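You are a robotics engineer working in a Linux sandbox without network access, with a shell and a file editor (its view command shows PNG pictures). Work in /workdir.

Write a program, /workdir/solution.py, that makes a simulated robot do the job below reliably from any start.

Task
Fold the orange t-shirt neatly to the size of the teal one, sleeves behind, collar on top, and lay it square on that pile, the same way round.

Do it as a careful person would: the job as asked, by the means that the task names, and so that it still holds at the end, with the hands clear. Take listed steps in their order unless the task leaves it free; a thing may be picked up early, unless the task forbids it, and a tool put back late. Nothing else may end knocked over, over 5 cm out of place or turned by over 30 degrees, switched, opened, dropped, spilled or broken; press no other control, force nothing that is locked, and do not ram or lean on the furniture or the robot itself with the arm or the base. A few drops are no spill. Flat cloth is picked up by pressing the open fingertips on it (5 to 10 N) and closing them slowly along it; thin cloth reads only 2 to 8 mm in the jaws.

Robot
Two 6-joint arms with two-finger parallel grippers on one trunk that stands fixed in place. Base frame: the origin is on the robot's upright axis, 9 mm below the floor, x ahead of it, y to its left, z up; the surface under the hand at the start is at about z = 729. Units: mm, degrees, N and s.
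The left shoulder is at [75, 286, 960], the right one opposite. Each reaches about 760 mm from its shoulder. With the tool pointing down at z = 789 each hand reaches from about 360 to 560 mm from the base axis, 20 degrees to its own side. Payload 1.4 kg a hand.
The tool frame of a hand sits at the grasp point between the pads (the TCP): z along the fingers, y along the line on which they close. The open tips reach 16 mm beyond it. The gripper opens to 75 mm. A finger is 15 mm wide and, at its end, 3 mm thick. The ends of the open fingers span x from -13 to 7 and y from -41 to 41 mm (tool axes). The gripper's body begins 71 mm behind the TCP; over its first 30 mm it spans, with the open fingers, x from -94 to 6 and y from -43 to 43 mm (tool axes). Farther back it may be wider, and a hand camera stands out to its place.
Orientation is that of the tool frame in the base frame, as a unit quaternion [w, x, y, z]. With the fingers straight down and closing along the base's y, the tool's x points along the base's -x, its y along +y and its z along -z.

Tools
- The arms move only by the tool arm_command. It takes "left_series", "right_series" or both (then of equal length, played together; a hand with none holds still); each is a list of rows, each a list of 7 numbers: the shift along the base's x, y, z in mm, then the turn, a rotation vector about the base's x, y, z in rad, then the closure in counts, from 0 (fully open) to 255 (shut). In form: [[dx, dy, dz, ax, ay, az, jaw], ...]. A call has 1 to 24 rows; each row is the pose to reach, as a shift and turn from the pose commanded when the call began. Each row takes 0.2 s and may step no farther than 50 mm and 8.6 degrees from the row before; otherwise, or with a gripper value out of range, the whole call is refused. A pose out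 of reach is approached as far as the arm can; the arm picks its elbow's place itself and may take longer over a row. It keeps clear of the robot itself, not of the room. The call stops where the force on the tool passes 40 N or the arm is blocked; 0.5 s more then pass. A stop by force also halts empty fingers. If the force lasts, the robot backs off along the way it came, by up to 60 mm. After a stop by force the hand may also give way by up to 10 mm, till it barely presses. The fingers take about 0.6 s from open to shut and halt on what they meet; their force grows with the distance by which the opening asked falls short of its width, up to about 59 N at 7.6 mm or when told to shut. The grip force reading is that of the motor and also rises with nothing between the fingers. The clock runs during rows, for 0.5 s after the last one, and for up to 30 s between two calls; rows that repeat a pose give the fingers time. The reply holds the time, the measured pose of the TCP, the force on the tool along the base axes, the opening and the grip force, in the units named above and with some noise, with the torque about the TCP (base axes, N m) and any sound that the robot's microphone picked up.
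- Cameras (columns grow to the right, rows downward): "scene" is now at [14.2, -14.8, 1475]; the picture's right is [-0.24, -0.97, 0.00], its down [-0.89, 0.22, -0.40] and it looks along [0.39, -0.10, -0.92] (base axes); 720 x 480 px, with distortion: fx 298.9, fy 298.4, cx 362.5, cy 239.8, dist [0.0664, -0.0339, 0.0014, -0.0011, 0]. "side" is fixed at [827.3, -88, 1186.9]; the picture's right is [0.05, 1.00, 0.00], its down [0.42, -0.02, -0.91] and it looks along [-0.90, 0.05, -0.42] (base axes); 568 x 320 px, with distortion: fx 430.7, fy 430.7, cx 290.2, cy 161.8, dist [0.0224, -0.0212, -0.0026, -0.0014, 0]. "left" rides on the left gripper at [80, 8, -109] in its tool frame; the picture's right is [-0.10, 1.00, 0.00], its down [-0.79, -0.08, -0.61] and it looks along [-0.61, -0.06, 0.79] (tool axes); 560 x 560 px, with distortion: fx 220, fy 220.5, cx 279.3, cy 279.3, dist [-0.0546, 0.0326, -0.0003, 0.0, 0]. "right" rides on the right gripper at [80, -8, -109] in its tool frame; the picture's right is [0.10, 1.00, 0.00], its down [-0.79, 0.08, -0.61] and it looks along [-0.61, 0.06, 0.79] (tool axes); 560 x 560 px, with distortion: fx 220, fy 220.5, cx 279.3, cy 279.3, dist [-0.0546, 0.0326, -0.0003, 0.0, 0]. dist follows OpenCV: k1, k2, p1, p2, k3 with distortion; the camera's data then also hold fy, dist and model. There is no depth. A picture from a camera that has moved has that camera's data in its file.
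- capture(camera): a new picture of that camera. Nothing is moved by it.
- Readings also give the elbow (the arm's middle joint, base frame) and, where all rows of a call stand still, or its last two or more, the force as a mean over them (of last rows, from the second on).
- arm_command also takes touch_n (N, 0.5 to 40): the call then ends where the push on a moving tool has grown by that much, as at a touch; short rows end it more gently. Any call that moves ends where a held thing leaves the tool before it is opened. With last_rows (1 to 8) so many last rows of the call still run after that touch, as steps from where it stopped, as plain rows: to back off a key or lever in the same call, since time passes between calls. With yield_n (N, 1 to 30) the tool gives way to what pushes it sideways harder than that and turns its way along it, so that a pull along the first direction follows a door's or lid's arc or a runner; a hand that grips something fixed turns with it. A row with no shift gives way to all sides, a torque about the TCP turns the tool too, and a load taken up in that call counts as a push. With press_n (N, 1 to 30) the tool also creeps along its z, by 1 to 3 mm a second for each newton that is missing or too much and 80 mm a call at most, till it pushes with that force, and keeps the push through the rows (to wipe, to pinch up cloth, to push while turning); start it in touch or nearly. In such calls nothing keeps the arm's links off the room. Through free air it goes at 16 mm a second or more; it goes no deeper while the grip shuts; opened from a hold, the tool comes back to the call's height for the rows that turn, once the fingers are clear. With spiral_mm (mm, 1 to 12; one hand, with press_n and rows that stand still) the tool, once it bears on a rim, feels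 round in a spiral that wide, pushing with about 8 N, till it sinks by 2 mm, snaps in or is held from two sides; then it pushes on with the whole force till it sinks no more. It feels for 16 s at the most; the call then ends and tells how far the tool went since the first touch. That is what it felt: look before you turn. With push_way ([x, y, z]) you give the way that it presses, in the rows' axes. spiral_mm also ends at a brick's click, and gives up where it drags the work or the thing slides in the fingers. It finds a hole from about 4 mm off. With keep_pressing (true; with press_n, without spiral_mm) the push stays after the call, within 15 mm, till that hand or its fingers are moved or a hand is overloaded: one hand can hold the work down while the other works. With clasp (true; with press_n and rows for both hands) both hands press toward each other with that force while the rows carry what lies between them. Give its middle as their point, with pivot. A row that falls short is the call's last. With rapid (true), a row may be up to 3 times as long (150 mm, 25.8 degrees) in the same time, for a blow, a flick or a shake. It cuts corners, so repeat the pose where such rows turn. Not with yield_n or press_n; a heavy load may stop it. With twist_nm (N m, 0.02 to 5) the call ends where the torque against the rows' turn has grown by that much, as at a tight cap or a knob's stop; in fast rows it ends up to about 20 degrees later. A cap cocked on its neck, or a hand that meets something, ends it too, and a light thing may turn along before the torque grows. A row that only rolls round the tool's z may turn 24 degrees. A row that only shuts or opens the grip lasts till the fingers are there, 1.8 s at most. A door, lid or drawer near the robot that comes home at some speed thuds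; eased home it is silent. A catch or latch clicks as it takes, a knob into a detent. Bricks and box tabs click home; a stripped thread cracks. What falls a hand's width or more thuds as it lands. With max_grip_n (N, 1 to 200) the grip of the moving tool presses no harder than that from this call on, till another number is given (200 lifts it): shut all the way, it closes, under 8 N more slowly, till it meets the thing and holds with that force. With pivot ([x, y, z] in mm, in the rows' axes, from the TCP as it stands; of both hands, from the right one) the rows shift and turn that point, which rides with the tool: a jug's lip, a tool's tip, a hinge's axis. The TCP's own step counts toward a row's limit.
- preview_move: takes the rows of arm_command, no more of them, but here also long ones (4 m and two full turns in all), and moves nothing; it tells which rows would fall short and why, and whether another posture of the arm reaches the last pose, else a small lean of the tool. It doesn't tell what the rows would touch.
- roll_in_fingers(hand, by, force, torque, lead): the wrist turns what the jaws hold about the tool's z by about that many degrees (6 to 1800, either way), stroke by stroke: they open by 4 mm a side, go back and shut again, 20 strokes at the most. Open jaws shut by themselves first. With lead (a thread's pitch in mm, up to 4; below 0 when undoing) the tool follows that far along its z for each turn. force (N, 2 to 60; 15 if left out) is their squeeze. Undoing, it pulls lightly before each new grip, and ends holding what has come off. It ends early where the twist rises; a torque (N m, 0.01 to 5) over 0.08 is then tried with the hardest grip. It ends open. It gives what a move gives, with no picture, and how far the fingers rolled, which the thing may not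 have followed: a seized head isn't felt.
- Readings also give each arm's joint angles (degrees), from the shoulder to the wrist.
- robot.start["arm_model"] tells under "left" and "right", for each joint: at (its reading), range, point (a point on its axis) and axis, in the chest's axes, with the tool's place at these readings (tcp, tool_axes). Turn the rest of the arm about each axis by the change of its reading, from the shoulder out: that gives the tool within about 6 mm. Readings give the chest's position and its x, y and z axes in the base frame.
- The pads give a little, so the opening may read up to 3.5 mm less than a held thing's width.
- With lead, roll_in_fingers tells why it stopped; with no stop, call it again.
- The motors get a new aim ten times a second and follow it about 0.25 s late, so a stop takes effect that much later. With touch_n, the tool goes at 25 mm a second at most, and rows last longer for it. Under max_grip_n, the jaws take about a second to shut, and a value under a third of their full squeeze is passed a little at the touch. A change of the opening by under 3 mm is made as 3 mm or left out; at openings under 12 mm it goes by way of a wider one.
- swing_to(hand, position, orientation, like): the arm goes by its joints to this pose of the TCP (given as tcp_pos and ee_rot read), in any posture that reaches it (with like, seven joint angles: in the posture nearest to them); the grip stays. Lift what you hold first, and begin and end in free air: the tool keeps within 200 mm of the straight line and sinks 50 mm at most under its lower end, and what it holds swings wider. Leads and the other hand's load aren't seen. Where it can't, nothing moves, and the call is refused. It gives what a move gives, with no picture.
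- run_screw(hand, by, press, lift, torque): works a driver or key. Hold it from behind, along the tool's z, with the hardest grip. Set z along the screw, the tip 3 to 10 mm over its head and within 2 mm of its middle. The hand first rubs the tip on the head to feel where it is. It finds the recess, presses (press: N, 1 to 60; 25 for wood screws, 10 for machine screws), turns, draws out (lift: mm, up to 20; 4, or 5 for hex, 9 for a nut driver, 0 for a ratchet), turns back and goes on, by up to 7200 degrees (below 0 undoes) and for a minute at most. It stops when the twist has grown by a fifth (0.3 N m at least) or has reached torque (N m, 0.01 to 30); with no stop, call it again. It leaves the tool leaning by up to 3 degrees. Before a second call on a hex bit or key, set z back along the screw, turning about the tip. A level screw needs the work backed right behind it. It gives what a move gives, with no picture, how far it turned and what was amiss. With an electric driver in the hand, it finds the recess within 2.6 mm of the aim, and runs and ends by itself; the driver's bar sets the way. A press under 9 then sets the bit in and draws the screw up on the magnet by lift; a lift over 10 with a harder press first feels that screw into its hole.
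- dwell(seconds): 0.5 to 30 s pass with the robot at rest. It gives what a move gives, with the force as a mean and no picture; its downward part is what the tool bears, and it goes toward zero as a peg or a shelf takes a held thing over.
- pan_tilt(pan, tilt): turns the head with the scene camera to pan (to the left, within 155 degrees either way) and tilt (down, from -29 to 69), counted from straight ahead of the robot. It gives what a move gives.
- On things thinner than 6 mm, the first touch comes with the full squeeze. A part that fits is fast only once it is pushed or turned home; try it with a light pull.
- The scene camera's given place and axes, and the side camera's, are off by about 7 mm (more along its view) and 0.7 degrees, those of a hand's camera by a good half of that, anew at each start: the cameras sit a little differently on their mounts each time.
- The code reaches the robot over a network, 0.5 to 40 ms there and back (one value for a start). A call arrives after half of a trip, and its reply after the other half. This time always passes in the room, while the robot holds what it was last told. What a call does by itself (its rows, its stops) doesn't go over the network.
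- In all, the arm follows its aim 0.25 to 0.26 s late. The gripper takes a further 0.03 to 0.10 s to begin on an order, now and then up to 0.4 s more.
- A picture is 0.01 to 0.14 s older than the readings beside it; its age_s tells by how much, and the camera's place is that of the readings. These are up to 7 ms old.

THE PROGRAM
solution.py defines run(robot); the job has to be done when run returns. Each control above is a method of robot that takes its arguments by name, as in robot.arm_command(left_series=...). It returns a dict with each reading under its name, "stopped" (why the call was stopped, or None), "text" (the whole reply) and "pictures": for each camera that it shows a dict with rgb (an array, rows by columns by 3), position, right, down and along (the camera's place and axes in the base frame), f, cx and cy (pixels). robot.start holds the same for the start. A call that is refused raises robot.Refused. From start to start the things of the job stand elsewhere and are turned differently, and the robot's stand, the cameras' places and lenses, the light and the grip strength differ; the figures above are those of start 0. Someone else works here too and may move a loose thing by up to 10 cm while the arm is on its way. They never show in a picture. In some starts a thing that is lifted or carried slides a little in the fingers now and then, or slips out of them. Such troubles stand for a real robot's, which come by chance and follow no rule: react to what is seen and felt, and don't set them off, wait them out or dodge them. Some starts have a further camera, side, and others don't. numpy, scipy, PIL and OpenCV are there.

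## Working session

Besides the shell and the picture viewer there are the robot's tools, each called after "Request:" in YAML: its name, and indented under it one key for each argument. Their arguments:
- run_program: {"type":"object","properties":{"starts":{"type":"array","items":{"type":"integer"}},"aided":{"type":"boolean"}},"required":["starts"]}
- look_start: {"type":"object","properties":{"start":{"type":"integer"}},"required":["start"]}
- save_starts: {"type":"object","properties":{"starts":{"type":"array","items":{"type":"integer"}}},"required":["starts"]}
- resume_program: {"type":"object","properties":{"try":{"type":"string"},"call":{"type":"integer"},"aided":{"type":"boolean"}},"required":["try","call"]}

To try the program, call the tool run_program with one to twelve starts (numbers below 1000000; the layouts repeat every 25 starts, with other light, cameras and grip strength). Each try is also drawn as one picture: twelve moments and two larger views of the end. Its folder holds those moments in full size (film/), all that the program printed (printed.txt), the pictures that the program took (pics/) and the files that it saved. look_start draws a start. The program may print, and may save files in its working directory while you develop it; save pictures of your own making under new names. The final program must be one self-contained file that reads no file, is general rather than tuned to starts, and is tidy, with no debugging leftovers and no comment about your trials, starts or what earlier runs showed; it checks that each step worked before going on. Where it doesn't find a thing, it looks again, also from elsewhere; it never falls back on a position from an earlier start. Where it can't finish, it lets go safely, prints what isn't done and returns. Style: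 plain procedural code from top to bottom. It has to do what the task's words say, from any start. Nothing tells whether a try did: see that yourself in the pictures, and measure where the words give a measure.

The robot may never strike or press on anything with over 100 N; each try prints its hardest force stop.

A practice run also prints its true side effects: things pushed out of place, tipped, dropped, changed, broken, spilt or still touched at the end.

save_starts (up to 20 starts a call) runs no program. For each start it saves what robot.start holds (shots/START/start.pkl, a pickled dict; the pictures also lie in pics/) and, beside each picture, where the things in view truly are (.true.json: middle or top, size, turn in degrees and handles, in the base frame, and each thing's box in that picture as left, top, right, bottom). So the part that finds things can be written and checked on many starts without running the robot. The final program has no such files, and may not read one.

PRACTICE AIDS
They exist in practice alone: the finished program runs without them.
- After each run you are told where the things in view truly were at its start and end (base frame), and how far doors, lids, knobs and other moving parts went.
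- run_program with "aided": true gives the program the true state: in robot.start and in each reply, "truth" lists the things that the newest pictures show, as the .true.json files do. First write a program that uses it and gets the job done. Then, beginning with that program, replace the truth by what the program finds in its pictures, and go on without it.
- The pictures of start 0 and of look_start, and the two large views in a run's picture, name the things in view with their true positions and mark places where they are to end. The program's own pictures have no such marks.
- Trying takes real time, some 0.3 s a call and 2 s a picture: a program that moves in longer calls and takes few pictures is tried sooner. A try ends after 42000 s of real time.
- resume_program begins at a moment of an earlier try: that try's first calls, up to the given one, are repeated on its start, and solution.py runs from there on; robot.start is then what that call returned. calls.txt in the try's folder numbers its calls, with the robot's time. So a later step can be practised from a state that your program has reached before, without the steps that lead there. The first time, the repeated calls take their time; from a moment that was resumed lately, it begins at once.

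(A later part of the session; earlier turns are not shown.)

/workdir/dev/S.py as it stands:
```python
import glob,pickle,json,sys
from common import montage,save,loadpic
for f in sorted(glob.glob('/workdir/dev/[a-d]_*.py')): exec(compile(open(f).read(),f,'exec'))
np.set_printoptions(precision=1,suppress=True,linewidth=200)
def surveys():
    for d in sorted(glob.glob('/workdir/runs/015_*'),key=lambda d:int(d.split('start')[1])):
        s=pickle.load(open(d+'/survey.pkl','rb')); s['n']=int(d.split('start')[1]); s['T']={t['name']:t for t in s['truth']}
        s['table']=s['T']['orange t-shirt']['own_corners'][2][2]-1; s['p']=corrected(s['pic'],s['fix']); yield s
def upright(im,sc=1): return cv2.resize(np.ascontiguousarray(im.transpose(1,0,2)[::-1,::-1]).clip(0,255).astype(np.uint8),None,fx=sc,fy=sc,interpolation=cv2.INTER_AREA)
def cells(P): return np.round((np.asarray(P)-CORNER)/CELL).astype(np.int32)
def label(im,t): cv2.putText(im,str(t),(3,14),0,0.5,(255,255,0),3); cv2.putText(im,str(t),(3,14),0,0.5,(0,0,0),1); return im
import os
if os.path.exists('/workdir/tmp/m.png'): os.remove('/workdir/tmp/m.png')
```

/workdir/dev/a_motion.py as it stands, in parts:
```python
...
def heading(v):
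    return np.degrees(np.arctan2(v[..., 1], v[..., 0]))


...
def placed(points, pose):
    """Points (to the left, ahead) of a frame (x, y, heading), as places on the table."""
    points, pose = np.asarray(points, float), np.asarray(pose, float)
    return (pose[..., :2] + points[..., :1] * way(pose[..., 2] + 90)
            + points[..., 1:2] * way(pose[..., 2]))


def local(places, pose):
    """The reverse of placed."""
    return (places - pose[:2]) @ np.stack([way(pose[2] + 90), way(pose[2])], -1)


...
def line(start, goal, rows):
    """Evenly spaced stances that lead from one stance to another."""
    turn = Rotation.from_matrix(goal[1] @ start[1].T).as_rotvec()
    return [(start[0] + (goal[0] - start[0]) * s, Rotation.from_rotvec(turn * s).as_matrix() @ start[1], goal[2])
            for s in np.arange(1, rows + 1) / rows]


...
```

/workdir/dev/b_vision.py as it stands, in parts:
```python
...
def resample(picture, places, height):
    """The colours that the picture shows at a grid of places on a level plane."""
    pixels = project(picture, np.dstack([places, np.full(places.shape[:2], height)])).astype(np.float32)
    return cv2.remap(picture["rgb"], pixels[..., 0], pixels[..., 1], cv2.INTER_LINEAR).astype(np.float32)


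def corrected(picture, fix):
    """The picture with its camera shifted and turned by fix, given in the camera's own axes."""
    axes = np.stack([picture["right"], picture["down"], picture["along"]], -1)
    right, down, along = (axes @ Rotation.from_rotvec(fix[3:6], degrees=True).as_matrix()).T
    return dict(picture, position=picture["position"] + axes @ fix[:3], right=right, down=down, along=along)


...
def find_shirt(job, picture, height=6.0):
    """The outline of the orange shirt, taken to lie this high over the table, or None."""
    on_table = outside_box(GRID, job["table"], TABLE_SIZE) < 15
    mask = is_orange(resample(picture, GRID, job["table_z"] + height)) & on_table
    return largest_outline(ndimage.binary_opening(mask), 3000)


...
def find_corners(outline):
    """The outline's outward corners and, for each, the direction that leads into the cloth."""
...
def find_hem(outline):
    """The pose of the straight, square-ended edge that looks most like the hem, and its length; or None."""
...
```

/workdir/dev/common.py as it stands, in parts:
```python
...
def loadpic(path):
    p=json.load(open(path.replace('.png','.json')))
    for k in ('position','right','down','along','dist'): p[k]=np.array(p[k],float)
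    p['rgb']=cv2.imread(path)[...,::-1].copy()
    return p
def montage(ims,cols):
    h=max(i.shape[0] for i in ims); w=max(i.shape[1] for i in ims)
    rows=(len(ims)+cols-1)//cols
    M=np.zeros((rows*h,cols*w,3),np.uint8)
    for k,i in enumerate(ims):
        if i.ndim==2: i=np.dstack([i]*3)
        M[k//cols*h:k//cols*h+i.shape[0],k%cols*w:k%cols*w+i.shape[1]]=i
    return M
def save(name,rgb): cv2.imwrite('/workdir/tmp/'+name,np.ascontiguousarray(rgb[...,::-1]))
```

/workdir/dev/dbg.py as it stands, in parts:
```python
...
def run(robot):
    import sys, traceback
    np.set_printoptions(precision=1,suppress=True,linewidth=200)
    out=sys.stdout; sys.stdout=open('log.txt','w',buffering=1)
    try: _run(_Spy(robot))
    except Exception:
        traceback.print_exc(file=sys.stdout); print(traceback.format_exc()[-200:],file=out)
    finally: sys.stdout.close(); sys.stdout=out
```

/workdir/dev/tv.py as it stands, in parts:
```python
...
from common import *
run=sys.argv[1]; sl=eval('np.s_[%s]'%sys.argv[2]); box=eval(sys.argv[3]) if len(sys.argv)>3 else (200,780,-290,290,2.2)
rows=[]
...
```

```bash
cd /workdir/runs; for n in 0 1 2 3; do echo "=== $n"; grep -v "^#" 016_start$n/log.txt | grep -v "has_moved False" | cut -c1-130; done; grep -h '!!' 016_*/log.txt | cut -c1-260 | head -20
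```

```text
=== 0
None 727.7161000011009 [ 388.3 -473.4    0.8] [467.1 -82.7  -1. ] [13.4  0.5 18.2 -0.  -1.2 -0.4]
STEP [117.9 247.7] curl 415 mark 0.8 None
>> spread_by_corners
<< pinch l [289.  68.] yaw-5 lean0 r [418. -76.] yaw30 lean0 True
<< lift_taut 419
<< hanging_length 315.0
<< lay_down [ 640. -140. -175.] right run 325 True
STEP [12.3 54.8] curl 99 mark 0.8 (array([ 403. , -245. ,   14.9]), np.float64(287.6803781977492))
>> spread_by_hem
<< pinch l [ 374. -120.] yaw-75 lean10 r [ 436. -369.] yaw-255 lean0 True
<< lift_taut 290
<< lay_down [380. 120. -30.] left run 330 True
STEP [12.6 25.2] curl 65 mark 0.4 (array([373. , 131. , -32.1]), np.float64(304.6440545948665))
>> spread_by_hem
<< pinch l [445. 247.] yaw-120 lean0 r [299.  16.] yaw60 lean0 True
<< lift_taut 297
<< lay_down [360. 160. -30.] left run 370 True
STEP [ 7.6 23.3] curl 26 mark 1.0 (array([357. , 171. , -31.1]), np.float64(305.9542449452205))
>> spread_by_hem
<< pinch l [423. 286.] yaw-120 lean-5 r [290.  52.] yaw60 lean0 False
STEP [11.3 21.7] curl 25 mark 1.1 (array([351. , 173. , -30.1]), np.float64(307.36297760140206))
>> spread_by_hem
<< pinch l [424. 284.] yaw-120 lean-5 r [293.  53.] yaw60 lean0 True
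<< lift_taut 288
<< lay_down [380. 120. -30.] left run 330 True
STEP [ 9.  41.9] curl 78 mark 0.4 (array([384. , 133. , -33.3]), np.float64(298.9916386790774))
>> spread_by_hem
<< pinch l [457. 245.] yaw-125 lean-5 r [313.  20.] yaw55 lean0 False
STEP [15.3 31.5] curl 65 mark 0.4 (array([381. , 148. , -35.1]), np.float64(302.95214143491376))
>> spread_by_hem
<< pinch l [459. 252.] yaw-125 lean-5 r [312.  37.] yaw55 lean0 True
<< lift_taut 292
<< lay_down [380. 120. -30.] left run 330 True
STEP [13.9 32.6] curl 62 mark 1.0 (array([379. , 130. , -33.4]), np.float64(301.7614952242913))
>> spread_by_hem
<< pinch l [454. 242.] yaw-125 lean-5 r [309.  15.] yaw55 lean0 False
STEP [14.2 34.3] curl 73 mark 0.3 (array([379., 130., -33.]), np.float64(305.1098162957069))
>> spread_by_hem
<< pinch l [457. 236.] yaw-125 lean0 r [315.  14.] yaw55 lean0 True
<< lift_taut 285
<< lay_down [380. 120. -30.] left run 330 True
STEP [10.4 39. ] curl 64 mark 0.4 (array([378. , 137. , -33.7]), np.float64(295.6552045880471))
>> spread_by_hem
<< pinch l [453. 246.] yaw-125 lean-5 r [307.  26.] yaw55 lean0 False
STEP [13.9 29.6] curl 59 mark 1.1 (array([380. , 138. , -34.1]), np.float64(299.5463236295849))
>> spread_by_hem
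<< pinch l [455. 242.] yaw-125 lean-5 r [311.  29.] yaw55 lean0 True
<< lift_taut 272
<< lay_down [380. 100. -30.] left run 330 True
STEP [10.5 33.4] curl 81 mark 0.5 (array([378. , 109. , -32.8]), np.float64(287.92360097775935))
>> spread_by_hem
<< pinch l [448. 216.] yaw-125 lean0 r [311.   0.] yaw55 lean0 False
STEP end [ 299.6 -101.7] [688.8 311.4]
=== 1
None 726.9636589263251 [ 264.4 -281.2  -29.5] [491.5 -85.3 -40. ] [12.1 -0.6 -7.3  0.2  0.   0.5]
STEP [113.6 237.5] curl 416 mark 0.7 None
>> spread_by_corners
<< pinch r [366. -23.] yaw-225 lean0 l [472. 135.] yaw-75 lean0 True
<< lift_taut 405
<< hanging_length 300.0
<< lay_down [ 660.   20. -180.] right run 310 True
STEP [13.7 54.5] curl 95 mark 0.3 (array([414. , -49. ,   8.7]), np.float64(289.36482163524994))
>> spread_by_hem
<< pinch l [395.  78.] yaw-80 lean0 r [ 436. -176.] yaw-260 lean0 True
<< lift_taut 288
<< lay_down [380. 120. -30.] left run 330 True
STEP [ 7.4 16.4] curl 47 mark 0.2 (array([353. , 124. , -27.9]), np.float64(303.29523570277195))
>> spread_by_hem
<< pinch l [421. 247.] yaw-115 lean0 r [296.   8.] yaw60 lean0 True
<< lift_taut 299
<< lay_down [ 600. -140.  150.] right run 330 True
STEP [ 7.4 33.3] curl 80 mark 0.4 (array([ 602. , -167. , -213.5]), np.float64(290.1103238424996))
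>> spread_by_hem
>> draw_nearer
<< pinch r [668. -53.] yaw40 lean40 True
STEP [ 68.7 215.2] curl 44 mark 0.2 None
>> spread_by_corners
<< pinch l [383. -12.] yaw-130 lean0 r [ 430. -436.] yaw35 lean0 False
STEP [ 60.8 196.3] curl 179 mark 0.5 None
>> spread_by_corners
<< pinch l [387. -17.] yaw-130 lean0 r [ 423. -429.] yaw25 lean0 True
<< lift_taut 440
<< hanging_length 300.0
<< lay_down [ 660.   20. -180.] right run 310 True
STEP [22.3 53.7] curl 12 mark 0.8 None
>> spread_by_corners
<< pinch l [437. 215.] yaw-115 lean0 r [ 671. -178.] yaw45 lean35 True
<< lift_taut 514
<< hanging_length 300.0
<< lay_down [ 660.   20. -180.] right run 310 True
STEP [ 15.2 131.2] curl 162 mark 0.2 None
>> spread_by_corners
<< pinch r [ 404. -107.] yaw-235 lean0 l [648. 265.] yaw-20 lean25 True
<< lift_taut 476
<< hanging_length 300.0
<< lay_down [ 660.   20. -180.] right run 310 True
STEP [ 9.1 56.4] curl 102 mark 0.8 (array([386. ,  17. ,  -3.2]), np.float64(290.4410439314664))
>> spread_by_hem
<< pinch l [388. 146.] yaw-95 lean0 r [ 380. -112.] yaw85 lean0 True
<< lift_taut 281
<< lay_down [380. 120. -30.] left run 330 True
STEP [11.  32.5] curl 76 mark 1.5 (array([377. , 127. , -27.8]), np.float64(287.17938644686876))
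>> spread_by_hem
<< pinch l [437. 240.] yaw-120 lean0 r [321.  12.] yaw60 lean0 True
<< lift_taut 282
<< lay_down [380. 120. -30.] left run 330 True
STEP [ 9.4 27.8] curl 69 mark 0.7 (array([381. , 130. , -28.6]), np.float64(296.24989451474914))
>> spread_by_hem
<< pinch l [442. 247.] yaw-120 lean0 r [319.  13.] yaw60 lean0 True
<< lift_taut 287
<< lay_down [380. 120. -30.] left run 330 True
STEP [ 8.1 31. ] curl 66 mark 0.5 (array([376. , 123. , -29.2]), np.float64(295.4657340538831))
>> spread_by_hem
<< pinch l [440. 238.] yaw-120 lean0 r [313.   7.] yaw60 lean0 True
<< lift_taut 290
<< lay_down [380. 120. -30.] left run 330 True
STEP end [ 202.3 -122.2] [535.9 214.3]
=== 2
None 725.872300309703 [ 357.5 -205.2  -41.5] [585.   12.1 -39. ] [-1.2 -0.7 11.3  0.2  0.  -0. ]
STEP [114.5 237.8] curl 420 mark 0.3 None
>> spread_by_corners
<< pinch r [501.  25.] yaw-210 lean-5 l [572. 198.] yaw-60 lean10 True
<< lift_taut 441
<< hanging_length 305.0
<< lay_down [640.  20. 165.] right run 315 True
STEP [18.3 54.6] curl 102 mark 0.4 None
>> spread_by_corners
<< has_moved True
<< pinch r [ 545. -212.] yaw-35 lean0 l [404. 147.] yaw-140 lean0 False
STEP [16.8 54.2] curl 102 mark 0.4 None
>> spread_by_corners
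<< pinch r [ 548. -208.] yaw-35 lean0 l [407. 143.] yaw-140 lean0 True
<< lift_taut 518
<< hanging_length 300.0
<< lay_down [640.  20. 165.] right run 310 True
STEP [ 17.6 111.2] curl 142 mark 0.4 None
>> spread_by_corners
<< pinch l [435. 221.] yaw20 lean0 r [ 582. -221.] yaw20 lean10 True
<< lift_taut 489
<< hanging_length 300.0
<< lay_down [640.  20. 165.] right run 310 True
STEP [ 9.1 44.9] curl 100 mark 0.5 (array([387. , 102. , -14.8]), np.float64(306.10455730027934))
>> spread_by_hem
<< pinch l [420. 235.] yaw-105 lean0 r [354. -31.] yaw75 lean0 True
<< lift_taut 307
<< lay_down [360. 180. -30.] left run 370 True
STEP [ 2.9 14.6] curl 6 mark 2.5 (array([353. , 186. , -29.9]), np.float64(309.0954545120326))
>> fold_sides
<< pinch r [ 609. -115.] yaw-30 lean30 l [306. 102.] yaw-30 lean0 True
<< lift_taut 402
<< lay_down [ 260. -220.    5.] left run 45 True
STEP strip [140.5 132.5 140.1 176.6 170.5 148.2 134.2 140.5] 0.4395822
>> fold_onto_pile
<< pinch r [ 346. -202.] yaw-5 lean0 True
STEP end [-113.  -104.7] [ 62.9 111.2]
=== 3
None 722.4888938637713 [ 420.  -387.4   27.7] [ 477.2 -125.3   -2. ] [  2.8  -1.9 -10.6  -0.1  -0.5  -0.3]
STEP [116.5 244. ] curl 415 mark 0.7 None
>> spread_by_corners
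<< pinch l [326. -13.] yaw-20 lean0 r [ 418. -187.] yaw20 lean0 True
<< lift_taut 449
<< hanging_length 300.0
<< lay_down [ 620.  -40. -180.] right run 310 True
STEP [17.1 61.3] curl 92 mark 0.7 None
>> spread_by_corners
<< pinch r [ 384. -231.] yaw-40 lean0 l [621. 174.] yaw-30 lean20 True
<< lift_taut 528
<< hanging_length 300.0
<< lay_down [ 620.  -40. -180.] right run 310 True
STEP [ 17.9 129.4] curl 163 mark 0.4 None
>> spread_by_corners
<< has_moved True
<< pinch r [ 392. -179.] yaw-225 lean0 l [623. 204.] yaw-35 lean20 False
STEP [ 18.6 129.3] curl 163 mark 0.4 None
>> spread_by_corners
<< pinch r [ 396. -176.] yaw-225 lean0 l [620. 200.] yaw-35 lean20 True
<< lift_taut 470
<< hanging_length 300.0
<< lay_down [ 620.  -40. -180.] right run 310 True
STEP [13.7 42.4] curl 96 mark 0.9 (array([356. , -58. ,  -0.7]), np.float64(316.0253154416589))
>> spread_by_hem
<< pinch l [362.  84.] yaw-90 lean0 r [ 358. -200.] yaw90 lean0 True
<< lift_taut 310
<< lay_down [360. 180. -30.] left run 370 True
STEP [3.6 9.1] curl 14 mark 1.6 (array([348. , 190. , -27.6]), np.float64(311.30692250574833))
>> fold_sides
<< pinch r [604. -97.] yaw-30 lean30 l [310. 113.] yaw-30 lean0 True
<< lift_taut 416
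<< lay_down [380.  20. -45.] left run 45 True
STEP strip [160.2 167.4 170.1 171.5 172.7 171.1 168.4 155.8] 0.22751492
>> fold_onto_pile
<< pinch r [440. -30.] yaw-230 lean0 True
STEP end [97.6 70. ] [310.6 274.8]
#169 t294.4 arm_c n1 | l [597   8 753] F[0 0 0] w31.8 | r [ 631 -420  746] F[-5  1  1] w32.5 !! left hand out of reach, approached as far as the arm can: row 1 (row 1: the arm can't take that pose from this posture; short by 0.0 mm and 3.0 degrees)
#84 t126.8 arm_c n1 | l [734 114 750] F[-2  0  2] w31.5 | r [548 -98 740] F[ 4  3 -1] w31.9 !! right hand out of reach, approached as far as the arm can: row 1 (row 1: the arm can't take that pose from this posture; short by 0.0 mm and 3.0 degrees)
#128 t216.6 arm_c n1 | l [701 326 743] F[2 0 1] w31.9 | r [ 653 -155  751] F[-6 -1  1] w32.1 !! right hand out of reach, approached as far as the arm can: row 1 (row 1: the arm is stretched; short by 0.0 mm and 3.0 degrees)
#169 t288.3 arm_c n20 | l [307  39 781] F[-1  0  1] w2.6 | r [ 422 -421  757] F[ 6  0 -2] w3.5 !! left hand out of reach, approached as far as the arm can: row 17 (row 17: the arm would meet the robot's body; short by 24.0 mm and 6.0 degrees)
#175 t298.1 arm_c n11 | l [376 191 903] F[-4  2 -2] w32.6 | r [ 550 -455  957] F[2 0 0] w34.6 !! right hand out of reach, approached as far as the arm can: row 8 (row 8: joint 4 at its end (1 is at the shoulder); short by 45.0 mm and 9.0 degrees)
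#182 t307.0 arm_c n11 | l [470 435 982] F[0 0 0] w32.0 | r [ 455 -504  963] F[ 8 -6  3] w31.7 !! left hand out of reach, approached as far as the arm can: row 5 (row 5: joint 4 at its end (1 is at the shoulder); short by 50.0 mm and 14.0 degrees)
#126 t201.9 arm_c n24 | r [ 462 -118 1043] F[3 6 0] w6.2 !! right hand out of reach, approached as far as the arm can: row 17 (row 17: joint 6 at its end (1 is at the shoulder); short by 1.0 mm and 3.0 degrees)
#127 t202.6 arm_c n24 | r [ 460 -117 1042] F[2 3 0] w6.2 !! right hand out of reach, approached as far as the arm can: row 1 (row 1: joint 6 at its end (1 is at the shoulder); short by 26.0 mm and 19.0 degrees)
#128 t203.3 arm_c n10 | r [ 460 -117 1041] F[1 2 1] w6.2 !! right hand out of reach, approached as far as the arm can: row 1 (row 1: joint 6 at its end (1 is at the shoulder); short by 51.0 mm and 20.0 degrees)
#102 t181.9 arm_c n24 | r [ 449 -102 1040] F[-1 -2 -2] w4.7 !! right hand out of reach, approached as far as the arm can: row 18 (row 18: joint 6 at its end (1 is at the shoulder); short by 6.0 mm and 23.0 degrees)
#103 t182.7 arm_c n24 | r [ 448 -101 1040] F[ 1  3 -1] w4.7 !! right hand out of reach, approached as far as the arm can: row 1 (row 1: joint 6 at its end (1 is at the shoulder); short by 24.0 mm and 19.0 degrees)
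#104 t183.4 arm_c n9 | r [ 447 -101 1039] F[ 2  2 -2] w4.7 !! right hand out of reach, approached as far as the arm can: row 1 (row 1: joint 6 at its end (1 is at the shoulder); short by 49.0 mm and 20.0 degrees)
#105 t175.6 arm_c n6 | l [300  17 744] F[0 2 2] w32.0 | r [ 449 -222  746] F[ 2  1 -3] w32.0 !! left hand out of reach, approached as far as the arm can: row 1 (row 1: the arm would meet the robot's body; short by 11.0 mm and 12.0 degrees)
#106 t176.3 arm_c n13 | l [300  18 743] F[-1  3  2] w32.0 | r [ 447 -268  760] F[ 7  2 -2] w32.0 !! left hand out of reach, approached as far as the arm can: row 1 (row 1: the arm would meet the robot's body; short by 56.0 mm and 6.0 degrees)
#109 t180.2 arm_c n11 | l [310 513 984] F[-4 -3 -3] w27.9 | r [ 581 -203  750] F[-10  -4   1] w28.2 !! right hand out of reach, approached as far as the arm can: row 3 (row 3: joint 6 at its end (1 is at the shoulder); short by 11.0 mm and 2.0 degrees)
#116 t189.1 arm_c n11 | l [ 291  620 1045] F[2 5 4] w32.0 | r [ 408 -168  932] F[1 0 0] w32.0 !! left hand out of reach, approached as far as the arm can: row 3 (row 3: joint 4 at its end (1 is at the shoulder); short by 53.0 mm and 1.0 degrees)
#198 t363.7 arm_c n23 | l [ 524  170 1213] F[0 0 0] w0.0 | r [ 650 -130 1208] F[-1  1 -1] w2.7 !! stopped in row 5 (left hand): the held thing left the tool; the commanded pose is now the measured one
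```

```bash
cd /workdir/runs && ls 016_start2/pics | tr '\n' ' ' | cut -c1-900; echo; grep -n capture 016_start2/log.txt | cut -c1-40 | tr '\n' ';'; echo; head -50 016_start2/log.txt | cut -c1-150; du -sh /workdir/runs; df -h /workdir | tail -1
```

```text
000_left.json 000_left.png 000_right.json 000_right.png 000_scene.json 000_scene.png 000_side.json 000_side.png 003_scene.json 003_scene.png 004_scene.json 004_scene.png 015_scene.json 015_scene.png 017_scene.json 017_scene.png 020_scene.json 020_scene.png 022_scene.json 022_scene.png 025_scene.json 025_scene.png 027_scene.json 027_scene.png 030_scene.json 030_scene.png 032_scene.json 032_scene.png 035_scene.json 035_scene.png 037_scene.json 037_scene.png 040_scene.json 040_scene.png 041_scene.json 041_scene.png 043_scene.json 043_scene.png 059_scene.json 059_scene.png 066_scene.json 066_scene.png 068_scene.json 068_scene.png 070_scene.json 070_scene.png 072_scene.json 072_scene.png 084_scene.json 084_scene.png 090_scene.json 090_scene.png 092_scene.json 092_scene.png 100_scene.json 100_scene.png 106_scene.json 106_scene.png 108_scene.json 108_scene.png 121_scene.json 121_scene.png 123_s

3:#3 capture scene ([[490.0, 136.0, 726.;4:#4 capture scene ([[490.0, 136.0, 726.;13:#13 capture scene ([[490.0, 136.0, 72;15:#15 capture scene ([[490.0, 136.0, 72;18:#18 capture scene ([[490.0, 136.0, 72;20:#20 capture scene ([[490.0, 136.0, 72;23:#23 capture scene ([[490.0, 136.0, 72;25:#25 capture scene ([[490.0, 136.0, 72;28:#28 capture scene ([[490.0, 136.0, 72;30:#30 capture scene ([[490.0, 136.0, 72;33:#33 capture scene ([[490.0, 136.0, 72;35:#35 capture scene ([[490.0, 136.0, 72;38:#38 capture scene ([[490.0, 136.0, 72;40:#39 capture scene ([[490.0, 136.0, 72;44:#41 capture scene ([[490.0, 136.0, 72;60:#54 capture scene ([[452.0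, 61.0, 919;67:#59 capture scene ([[402.0, 148.0, 72;71:#61 capture scene ([[402.0, 148.0, 72;75:#63 capture scene ([[402.0, 148.0, 72;79:#65 capture scene ([[402.0, 148.0, 72;92:#75 capture scene ([[457.0, 253.0, 11;99:#80 capture scene ([[698.0, 252.0, 73;103:#82 capture scene ([[698.0, 252.0, 7;113:#89 capture scene ([[469.0, 153.0, 9;120:#94 capture scene ([[423.0, 248.0, 7;124:#96 capture scene ([[423.0, 248.0, 7;139:#107 capture scene ([[428.0, 320.0, ;143:#109 capture scene ([[428.0, 320.0, ;159:#121 capture scene ([[279.0, -25.0, ;163:#123 capture scene ([[279.0, -25.0, ;174:#132 capture scene ([[438.0, -269.0,;
#1 t2.6 arm_c n10 | l [187 540 996] F[3 4 3] w75.0 | r [ 189 -539  995] F[ 1 -1  1] w75.0
#2 t3.6 pan_t n0
#3 capture scene ([[490.0, 136.0, 726.0], [515.0, 96.0, 726.0], [512.0, 28.0, 725.0], [569.0, 202.0, 725.0]], [585.0, 99.0, 726.0], 0.21, 827.0)
#4 capture scene ([[490.0, 136.0, 726.0], [515.0, 96.0, 726.0], [512.0, 28.0, 725.0], [569.0, 202.0, 725.0]], [585.0, 99.0, 726.0], 0.21, 827.0)
#5 t7.2 arm_c n10 | r [333  35 884] F[-6 -6 -1] w29.6
#6 t9.2 arm_c n7 | r [338  39 759] F[-1  0  3] w29.6
#7 t10.1 arm_c n2 | r [337  38 744] F[-1 -2  4] w29.5
#8 t11.0 arm_c n2 | r [337  38 743] F[-2 -4 11] w29.5
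#9 t11.7 arm_c n1 | r [338  37 743] F[-1 -2 11] w32.5
#10 t13.4 arm_c n6 | r [331  27 898] F[ 0  0 -2] w32.5
#11 t16.0 arm_c n10 | l [187 540 996] F[1 3 1] w75.0 | r [ 188 -539  999] F[ 2 -3  2] w32.5
#12 t17.9 arm_c n7 | l [396 579 886] F[-8 -6 -1] w75.0 | r [ 398 -577  888] F[-7  6 -1] w74.9
#13 capture scene ([[490.0, 136.0, 726.0], [515.0, 96.0, 726.0], [512.0, 28.0, 725.0], [569.0, 202.0, 725.0]], [585.0, 99.0, 726.0], 0.21, 827.0)
#14 t19.0 arm_c n3 | l [397 579 816] F[2 2 2] w75.0 | r [ 399 -579  818] F[-3  2  0] w74.9
#15 capture scene ([[490.0, 136.0, 726.0], [515.0, 96.0, 726.0], [512.0, 28.0, 725.0], [569.0, 202.0, 725.0]], [585.0, 99.0, 726.0], 0.21, 827.0)
#16 t20.1 arm_c n2 | l [395 577 877] F[-2 -2 -2] w75.0 | r [ 395 -575  878] F[-5  5 -2] w74.9
#17 t22.0 arm_c n7 | l [335 349 883] F[5 3 0] w75.0 | r [ 336 -350  882] F[ 4 -2  0] w74.9
#18 capture scene ([[490.0, 136.0, 726.0], [515.0, 96.0, 726.0], [512.0, 28.0, 725.0], [569.0, 202.0, 725.0]], [585.0, 99.0, 726.0], 0.21, 827.0)
#19 t23.1 arm_c n3 | l [338 350 812] F[0 0 2] w75.0 | r [ 340 -351  814] F[ 0 -1  3] w74.9
#20 capture scene ([[490.0, 136.0, 726.0], [515.0, 96.0, 726.0], [512.0, 28.0, 725.0], [569.0, 202.0, 725.0]], [585.0, 99.0, 726.0], 0.21, 827.0)
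#21 t24.1 arm_c n2 | l [337 349 880] F[ 0  0 -2] w75.0 | r [ 334 -348  883] F[-1  0 -3] w74.9
#22 t26.0 arm_c n7 | l [563 291 888] F[-10   0  -1] w75.0 | r [ 565 -292  887] F[-10  -1  -2] w74.9
#23 capture scene ([[490.0, 136.0, 726.0], [515.0, 96.0, 726.0], [512.0, 28.0, 725.0], [569.0, 202.0, 725.0]], [585.0, 99.0, 726.0], 0.21, 827.0)
#24 t27.1 arm_c n3 | r [ 565 -290  814] F[3 0 1] w74.9
#25 capture scene ([[490.0, 136.0, 726.0], [515.0, 96.0, 726.0], [512.0, 28.0, 725.0], [569.0, 202.0, 725.0]], [585.0, 99.0, 726.0], 0.21, 827.0)
#26 t28.1 arm_c n2 | l [563 291 888] F[-6  1 -2] w75.0 | r [ 562 -291  874] F[-3 -1 -3] w74.9
#27 t29.2 arm_c n3 | l [484 105 875] F[ 2 -2 -1] w75.0 | r [ 484 -106  876] F[4 3 0] w74.9
#28 capture scene ([[490.0, 136.0, 726.0], [515.0, 96.0, 726.0], [512.0, 28.0, 725.0], [569.0, 202.0, 725.0]], [585.0, 99.0, 726.0], 0.21, 827.0)
#29 t30.3 arm_c n3 | r [ 487 -106  817] F[5 2 1] w74.9
#30 capture scene ([[490.0, 136.0, 726.0], [515.0, 96.0, 726.0], [512.0, 28.0, 725.0], [569.0, 202.0, 725.0]], [585.0, 99.0, 726.0], 0.21, 827.0)
#31 t31.3 arm_c n2 | l [484 105 876] F[ 2 -2 -1] w75.0 | r [ 483 -109  875] F[-6 -2 -3] w74.9
#32 t33.0 arm_c n6 | l [310 133 880] F[ 5 -2  0] w75.0 | r [ 309 -133  882] F[5 2 1] w74.9
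#33 capture scene ([[490.0, 136.0, 726.0], [515.0, 96.0, 726.0], [512.0, 28.0, 725.0], [569.0, 202.0, 725.0]], [585.0, 99.0, 726.0], 0.21, 827.0)
#34 t34.1 arm_c n3 | l [312 130 812] F[2 0 1] w75.0 | r [ 310 -131  814] F[-1 -1  2] w74.9
#35 capture scene ([[490.0, 136.0, 726.0], [515.0, 96.0, 726.0], [512.0, 28.0, 725.0], [569.0, 202.0, 725.0]], [585.0, 99.0, 726.0], 0.21, 827.0)
#36 t35.1 arm_c n2 | l [307 133 880] F[ 2 -1 -2] w75.0 | r [ 306 -133  882] F[ 0  0 -3] w74.9
#37 t37.4 arm_c n9 | l [186 538 990] F[ 0 -2 -4] w75.0 | r [ 186 -537  995] F[0 0 0] w74.9
#38 capture scene ([[490.0, 136.0, 726.0], [515.0, 96.0, 726.0], [512.0, 28.0, 725.0], [569.0, 202.0, 725.0]], [585.0, 99.0, 726.0], 0.21, 827.0)
None 725.872300309703 [ 357.5 -205.2  -41.5] [585.   12.1 -39. ] [-1.2 -0.7 11.3  0.2  0.  -0. ]
#39 capture scene ([[490.0, 136.0, 726.0], [515.0, 96.0, 726.0], [512.0, 28.0, 725.0], [569.0, 202.0, 725.0]], [585.0, 99.0, 726.0], 0.21, 827.0)
STEP [114.5 237.8] curl 420 mark 0.3 None
>> spread_by_corners
#40 t42.4 arm_c n13 | l [568 205 877] F[-11   2  -1] w34.3 | r [500  30 881] F[2 3 1] w33.5
#41 capture scene ([[490.0, 136.0, 726.0], [515.0, 96.0, 726.0], [512.0, 28.0, 725.0], [569.0, 202.0, 725.0]], [585.0, 99.0, 726.0], 0.21, 827.0)
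<< has_moved False
#42 t43.7 arm_c n3 | l [574 203 773] F[-2  0  2] w34.3 | r [506  28 771] F[-7 -7  2] w33.5
#43 t45.2 arm_c n5 | l [574 202 742] F[-6  1  7] w34.3 | r [516  33 750] F[-2 -1  7] w33.4
#44 t46.3 arm_c n1 | l [574 201 742] F[-4  1  8] w1.8 | r [520  39 751] F[-1 -2  7] w3.6
<< pinch r [501.  25.] yaw-210 lean-5 l [572. 198.] yaw-60 lean10 True
#45 t49.4 arm_c n11 | l [ 453   99 1210] F[ 3 -2  4] w1.8 | r [ 455  -88 1207] F[-2  0 -3] w3.5
1.3G	/workdir/runs
/dev/vda        252G  2.8G   79G   4% /
```

```bash
cd /workdir/dev && cat >> S.py <<'E'
import re
def runs(prefix):
    """parse logs: job (fix, table_z, pile, table), list of captures with the log lines following"""
    for d in sorted(glob.glob(f'/workdir/runs/{prefix}*'),key=lambda d:(d.split('_start')[0],int(d.split('start')[1]))):
        if not os.path.exists(d+'/log.txt'): continue
        fs=[f for f in sorted(glob.glob(d+'/pics/*.png')) if not os.path.basename(f).startswith('000')]
        caps=[]; job={'n':int(d.split('start')[1]),'dir':d,'caps':caps,'camera_fix':np.zeros(6),'table_z':725.}
        for l in open(d+'/log.txt'):
            l=l.rstrip()
            if re.match(r'#\d+ capture',l):
                t=l.split(' ',3)[3] if len(l.split(' ',3))>3 else ''
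                caps.append({'f':fs[len(caps)] if len(caps)<len(fs) else None,'truth':eval(t) if t.strip() else None,'lines':[],'call':int(l.split()[0][1:])})
            elif l.startswith(('None ','SURVEY ')):
                v=[float(x) for x in re.findall(r'-?\d+\.?\d*',l)]
                job.update(table_z=v[0],pile=np.array(v[1:4]),table=np.array(v[4:7]),camera_fix=np.array(v[7:13]))
            elif caps: caps[-1]['lines'].append(l)
        job['steps']=[c for c in caps if any(l.startswith('STEP') for l in c['lines'])]
        yield job
def pic(job,c): return corrected(loadpic(c['f']),job['camera_fix']) if 'scene' in c['f'] else loadpic(c['f'])
def plan(p,pose,half,res,z):
    u=np.arange(half[0],-half[0],-res); v=np.arange(half[1],-half[1],-res)
    return resample(p,placed(np.dstack(np.meshgrid(u,v)),pose),z).clip(0,255).astype(np.uint8)
E
cat > steps.py <<'E'
from S import *
pre=sys.argv[1]; only=eval(sys.argv[2]) if len(sys.argv)>2 else None; res=float(sys.argv[3]) if len(sys.argv)>3 else 4.5
sl=eval('np.s_[%s]'%sys.argv[4]) if len(sys.argv)>4 else np.s_[1:]
rows=[]
for j in runs(pre):
    if only and j['n'] not in only: continue
    r=[]
    for k,c in list(enumerate(j['steps']))[sl]:
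        p=pic(j,c); o=find_shirt(j,p); m=(o.min(0)+o.max(0))/2 if o is not None else np.array([450,0.])
        act=[l[3:].replace('spread_by_','') for l in c['lines'] if l.startswith('>>')]
        r.append(label(plan(p,np.r_[m,0],(300,300),res,j['table_z']+6),'%d.%d %s'%(j['n'],k,act[0][:8] if act else '')))
    rows.append(r)
n=max(map(len,rows)); cols=int(sys.argv[5]) if len(sys.argv)>5 else n
save('m.png',montage([i for r in rows for i in r+[np.zeros((1,1,3),np.uint8)]*((-len(r))%min(cols,n))],cols))
E
sed -i 's/precision=1,suppress=True,linewidth=200)$/precision=2,suppress=True,linewidth=200)/' dbg.py; python3 steps.py 016 None 4.4
```

```text
(no output)
```

View /workdir/tmp/m.png

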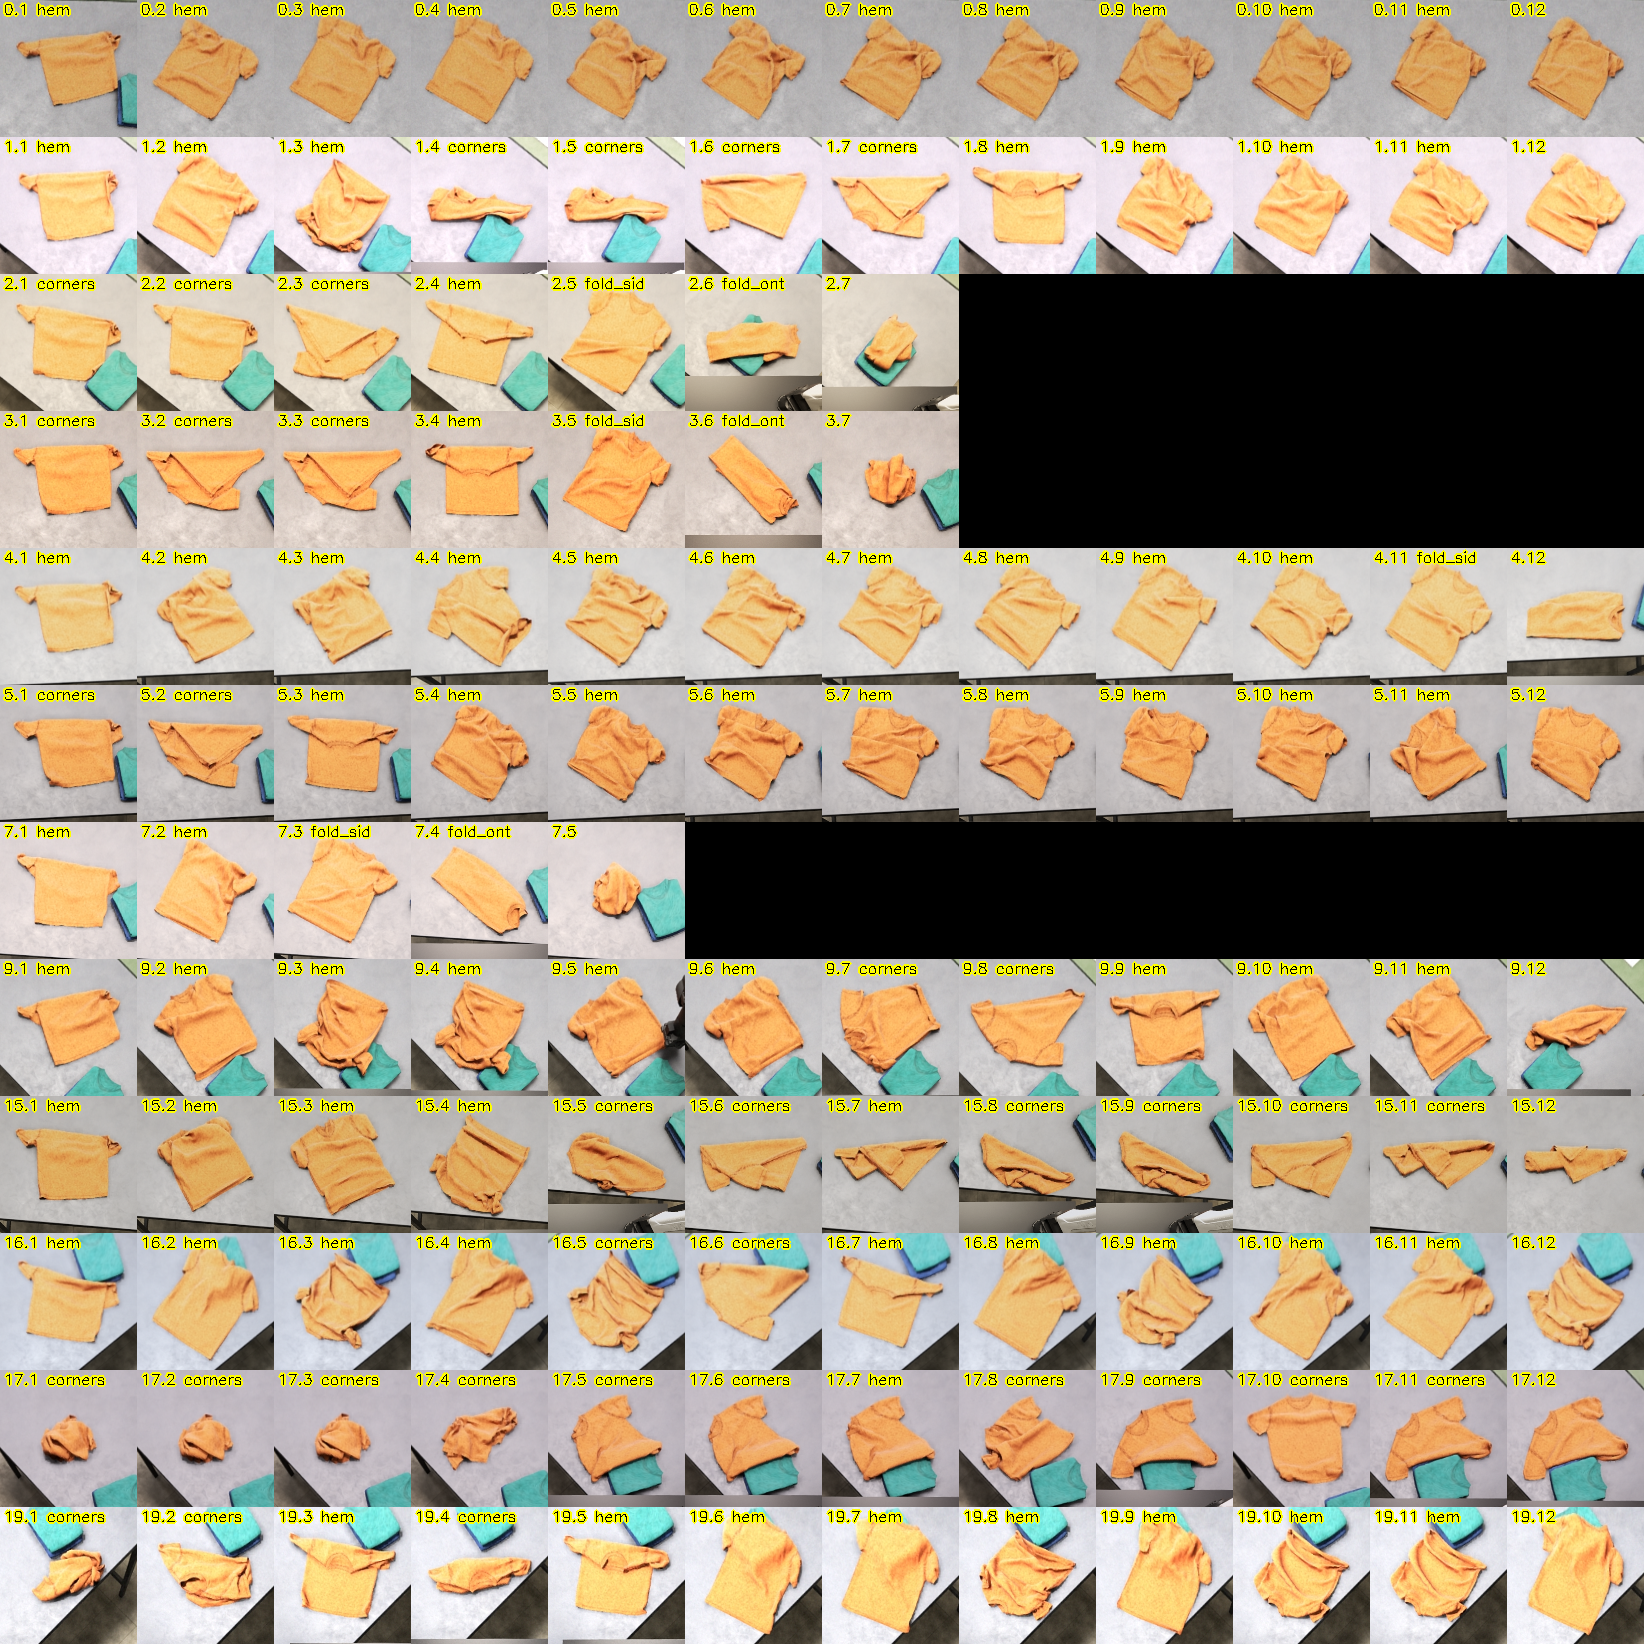

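```bash
cd /workdir/dev
cat > v3.py <<'E'
from S import *
ims=[]
want=eval(sys.argv[2]); res=float(sys.argv[3]); half=float(sys.argv[4]) if len(sys.argv)>4 else 270
J={j['n']:j for j in runs(sys.argv[1])}
for n,k in want:
    j=J[n]; c=j['steps'][k]; p=pic(j,c); o=find_shirt(j,p); T=c['truth']; a=heading(np.array(T[1][:2])-np.mean(T[0][:2],0)[:2])
    l=local(o,np.r_[0,0,a]); m=placed((l.min(0)+l.max(0))/2,np.r_[0,0,a])
    ims.append(label(plan(p,np.r_[m,a],(half,270),res,j['table_z']+6),'%d.%d'%(n,k))); print(n,k,local(np.array(T[0]+[T[1]])[:,:2],np.r_[m,a]).round().tolist(),T[2],T[3]-j['table_z'])
save('m.png',montage(ims,int(sys.argv[5]) if len(sys.argv)>5 else 4))
E
python3 v3.py 016 "[(2,5),(3,5),(7,3),(4,11),(2,6),(3,6),(7,4),(4,12),(0,3),(1,2),(9,2),(17,10)]" 1.5
```

```text
2 5 [[149.0, -211.0], [-161.0, -194.0], [-152.0, 106.0], [165.0, 93.0], [-6.0, 204.0]] 0.87 31.12769969029705
3 5 [[153.0, -207.0], [-153.0, -190.0], [-168.0, 109.0], [141.0, 132.0], [0.0, 192.0]] 0.82 33.511106136228705
7 3 [[162.0, -204.0], [-149.0, -192.0], [-173.0, 151.0], [171.0, 85.0], [7.0, 189.0]] 0.83 36.3485411936507
4 11 [[141.0, -188.0], [-168.0, -187.0], [-162.0, 100.0], [144.0, 110.0], [-14.0, 193.0]] 0.86 29.69830745558818
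2 6 [[4.0, -201.0], [19.0, -189.0], [24.0, 136.0], [-50.0, 68.0], [11.0, 197.0]] 0.38 67.12769969029705
3 6 [[4.0, -186.0], [19.0, -190.0], [-9.0, 144.0], [-21.0, 69.0], [12.0, 196.0]] 0.45 34.511106136228705
7 4 [[7.0, -188.0], [-24.0, -200.0], [-3.0, 145.0], [24.0, 67.0], [-8.0, 201.0]] 0.56 36.3485411936507
4 12 [[-29.0, -155.0], [-3.0, -181.0], [9.0, 143.0], [15.0, 96.0], [-16.0, 209.0]] 0.52 33.69830745558818
0 3 [[130.0, -199.0], [-165.0, -174.0], [-166.0, 151.0], [160.0, 113.0], [-17.0, 183.0]] 0.85 43.283899998899074
1 2 [[152.0, -189.0], [-141.0, -165.0], [-178.0, 105.0], [171.0, 106.0], [6.0, 185.0]] 0.78 35.03634107367486
9 2 [[166.0, -169.0], [-133.0, -172.0], [-183.0, 114.0], [154.0, 99.0], [17.0, 192.0]] 0.81 43.49848558876397
17 10 [[136.0, -139.0], [-138.0, -160.0], [-237.0, 108.0], [237.0, 129.0], [-1.0, 194.0]] 0.86 30.714629064573273
```

View /workdir/tmp/m.png

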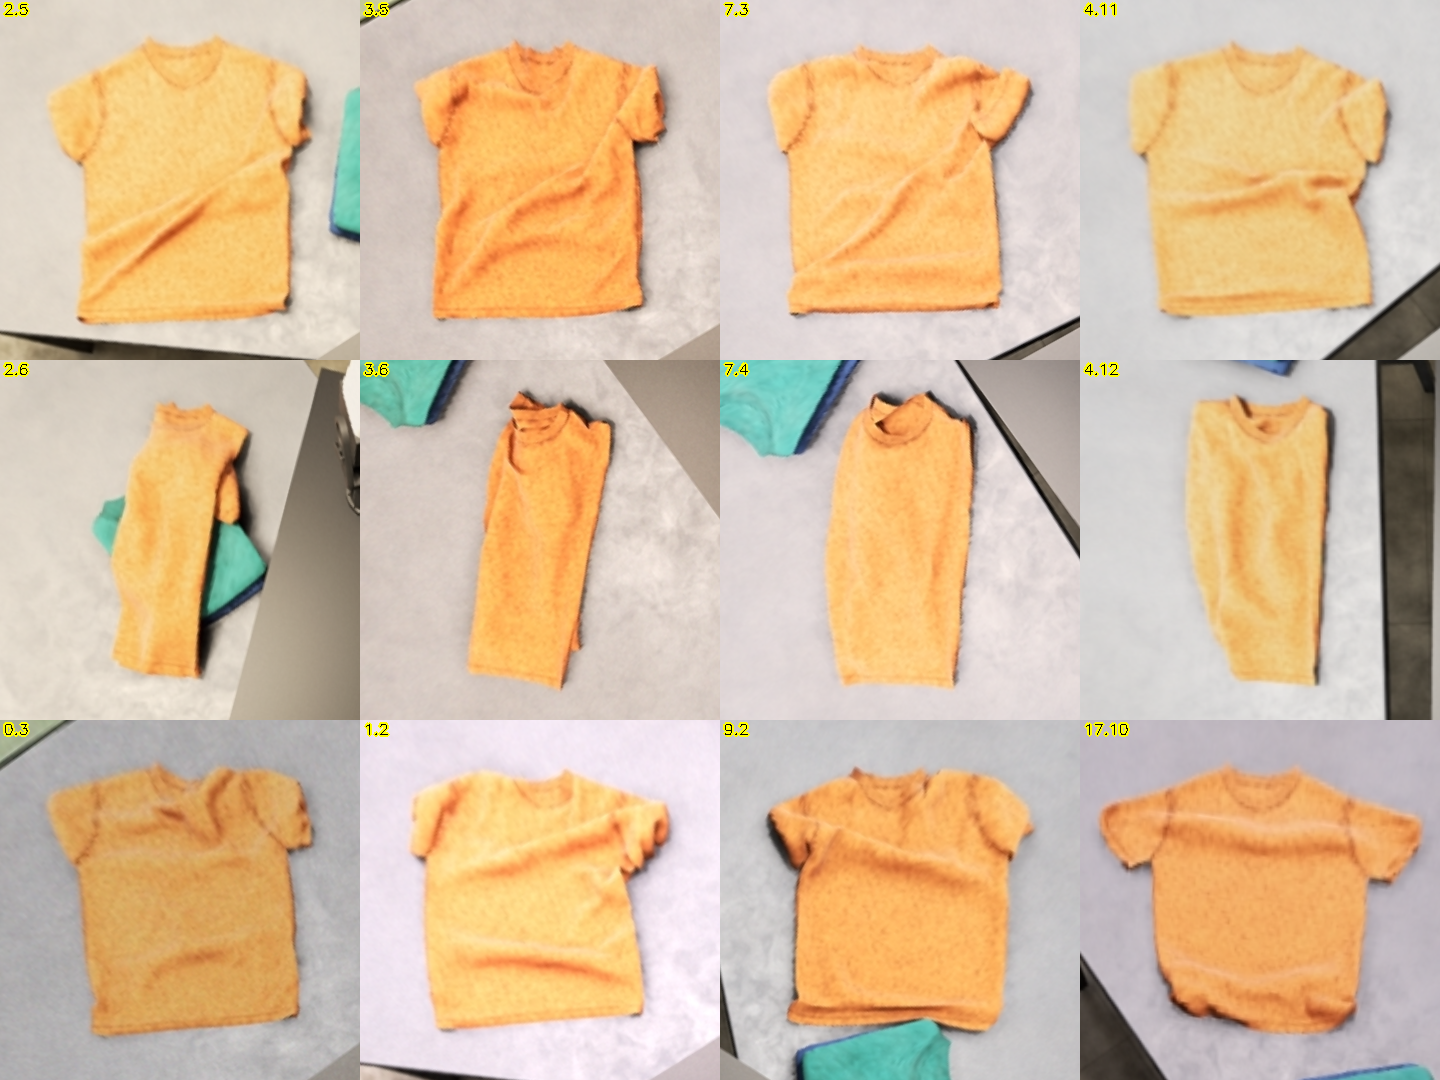

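```bash
cd /workdir/dev
cat > v4.py <<'E'
from S import *
ims=[]
for j in runs('016'):
    for k in ([1] if j['n'] not in(17,19) else [5] if j['n']==19 else [10]):
        c=j['steps'][k]; p=pic(j,c); o=find_shirt(j,p); T=c['truth']; hem=np.array(T[0][:2])[:,:2]; pose=np.r_[hem.mean(0)+[110,0],0]
        im=plan(p,pose,(250,200),1.4,j['table_z']+6); px=lambda P:tuple(((np.array([250,200])-local(np.array(P),pose))/1.4).round().astype(int).tolist())
        for cc,_ in find_corners(o): cv2.circle(im,px(cc),3,(0,0,255),1)
        for h in hem: cv2.drawMarker(im,px(h),(255,0,0),0,8)
        h=find_hem(o)
        if h: cv2.line(im,px(placed([h[1]/2,0],h[0])),px(placed([-h[1]/2,0],h[0])),(0,160,0))
        ims.append(label(im,'%d.%d'%(j['n'],k)))
save('m.png',montage(ims,4))
E
python3 v4.py
```

```text
(no output)
```

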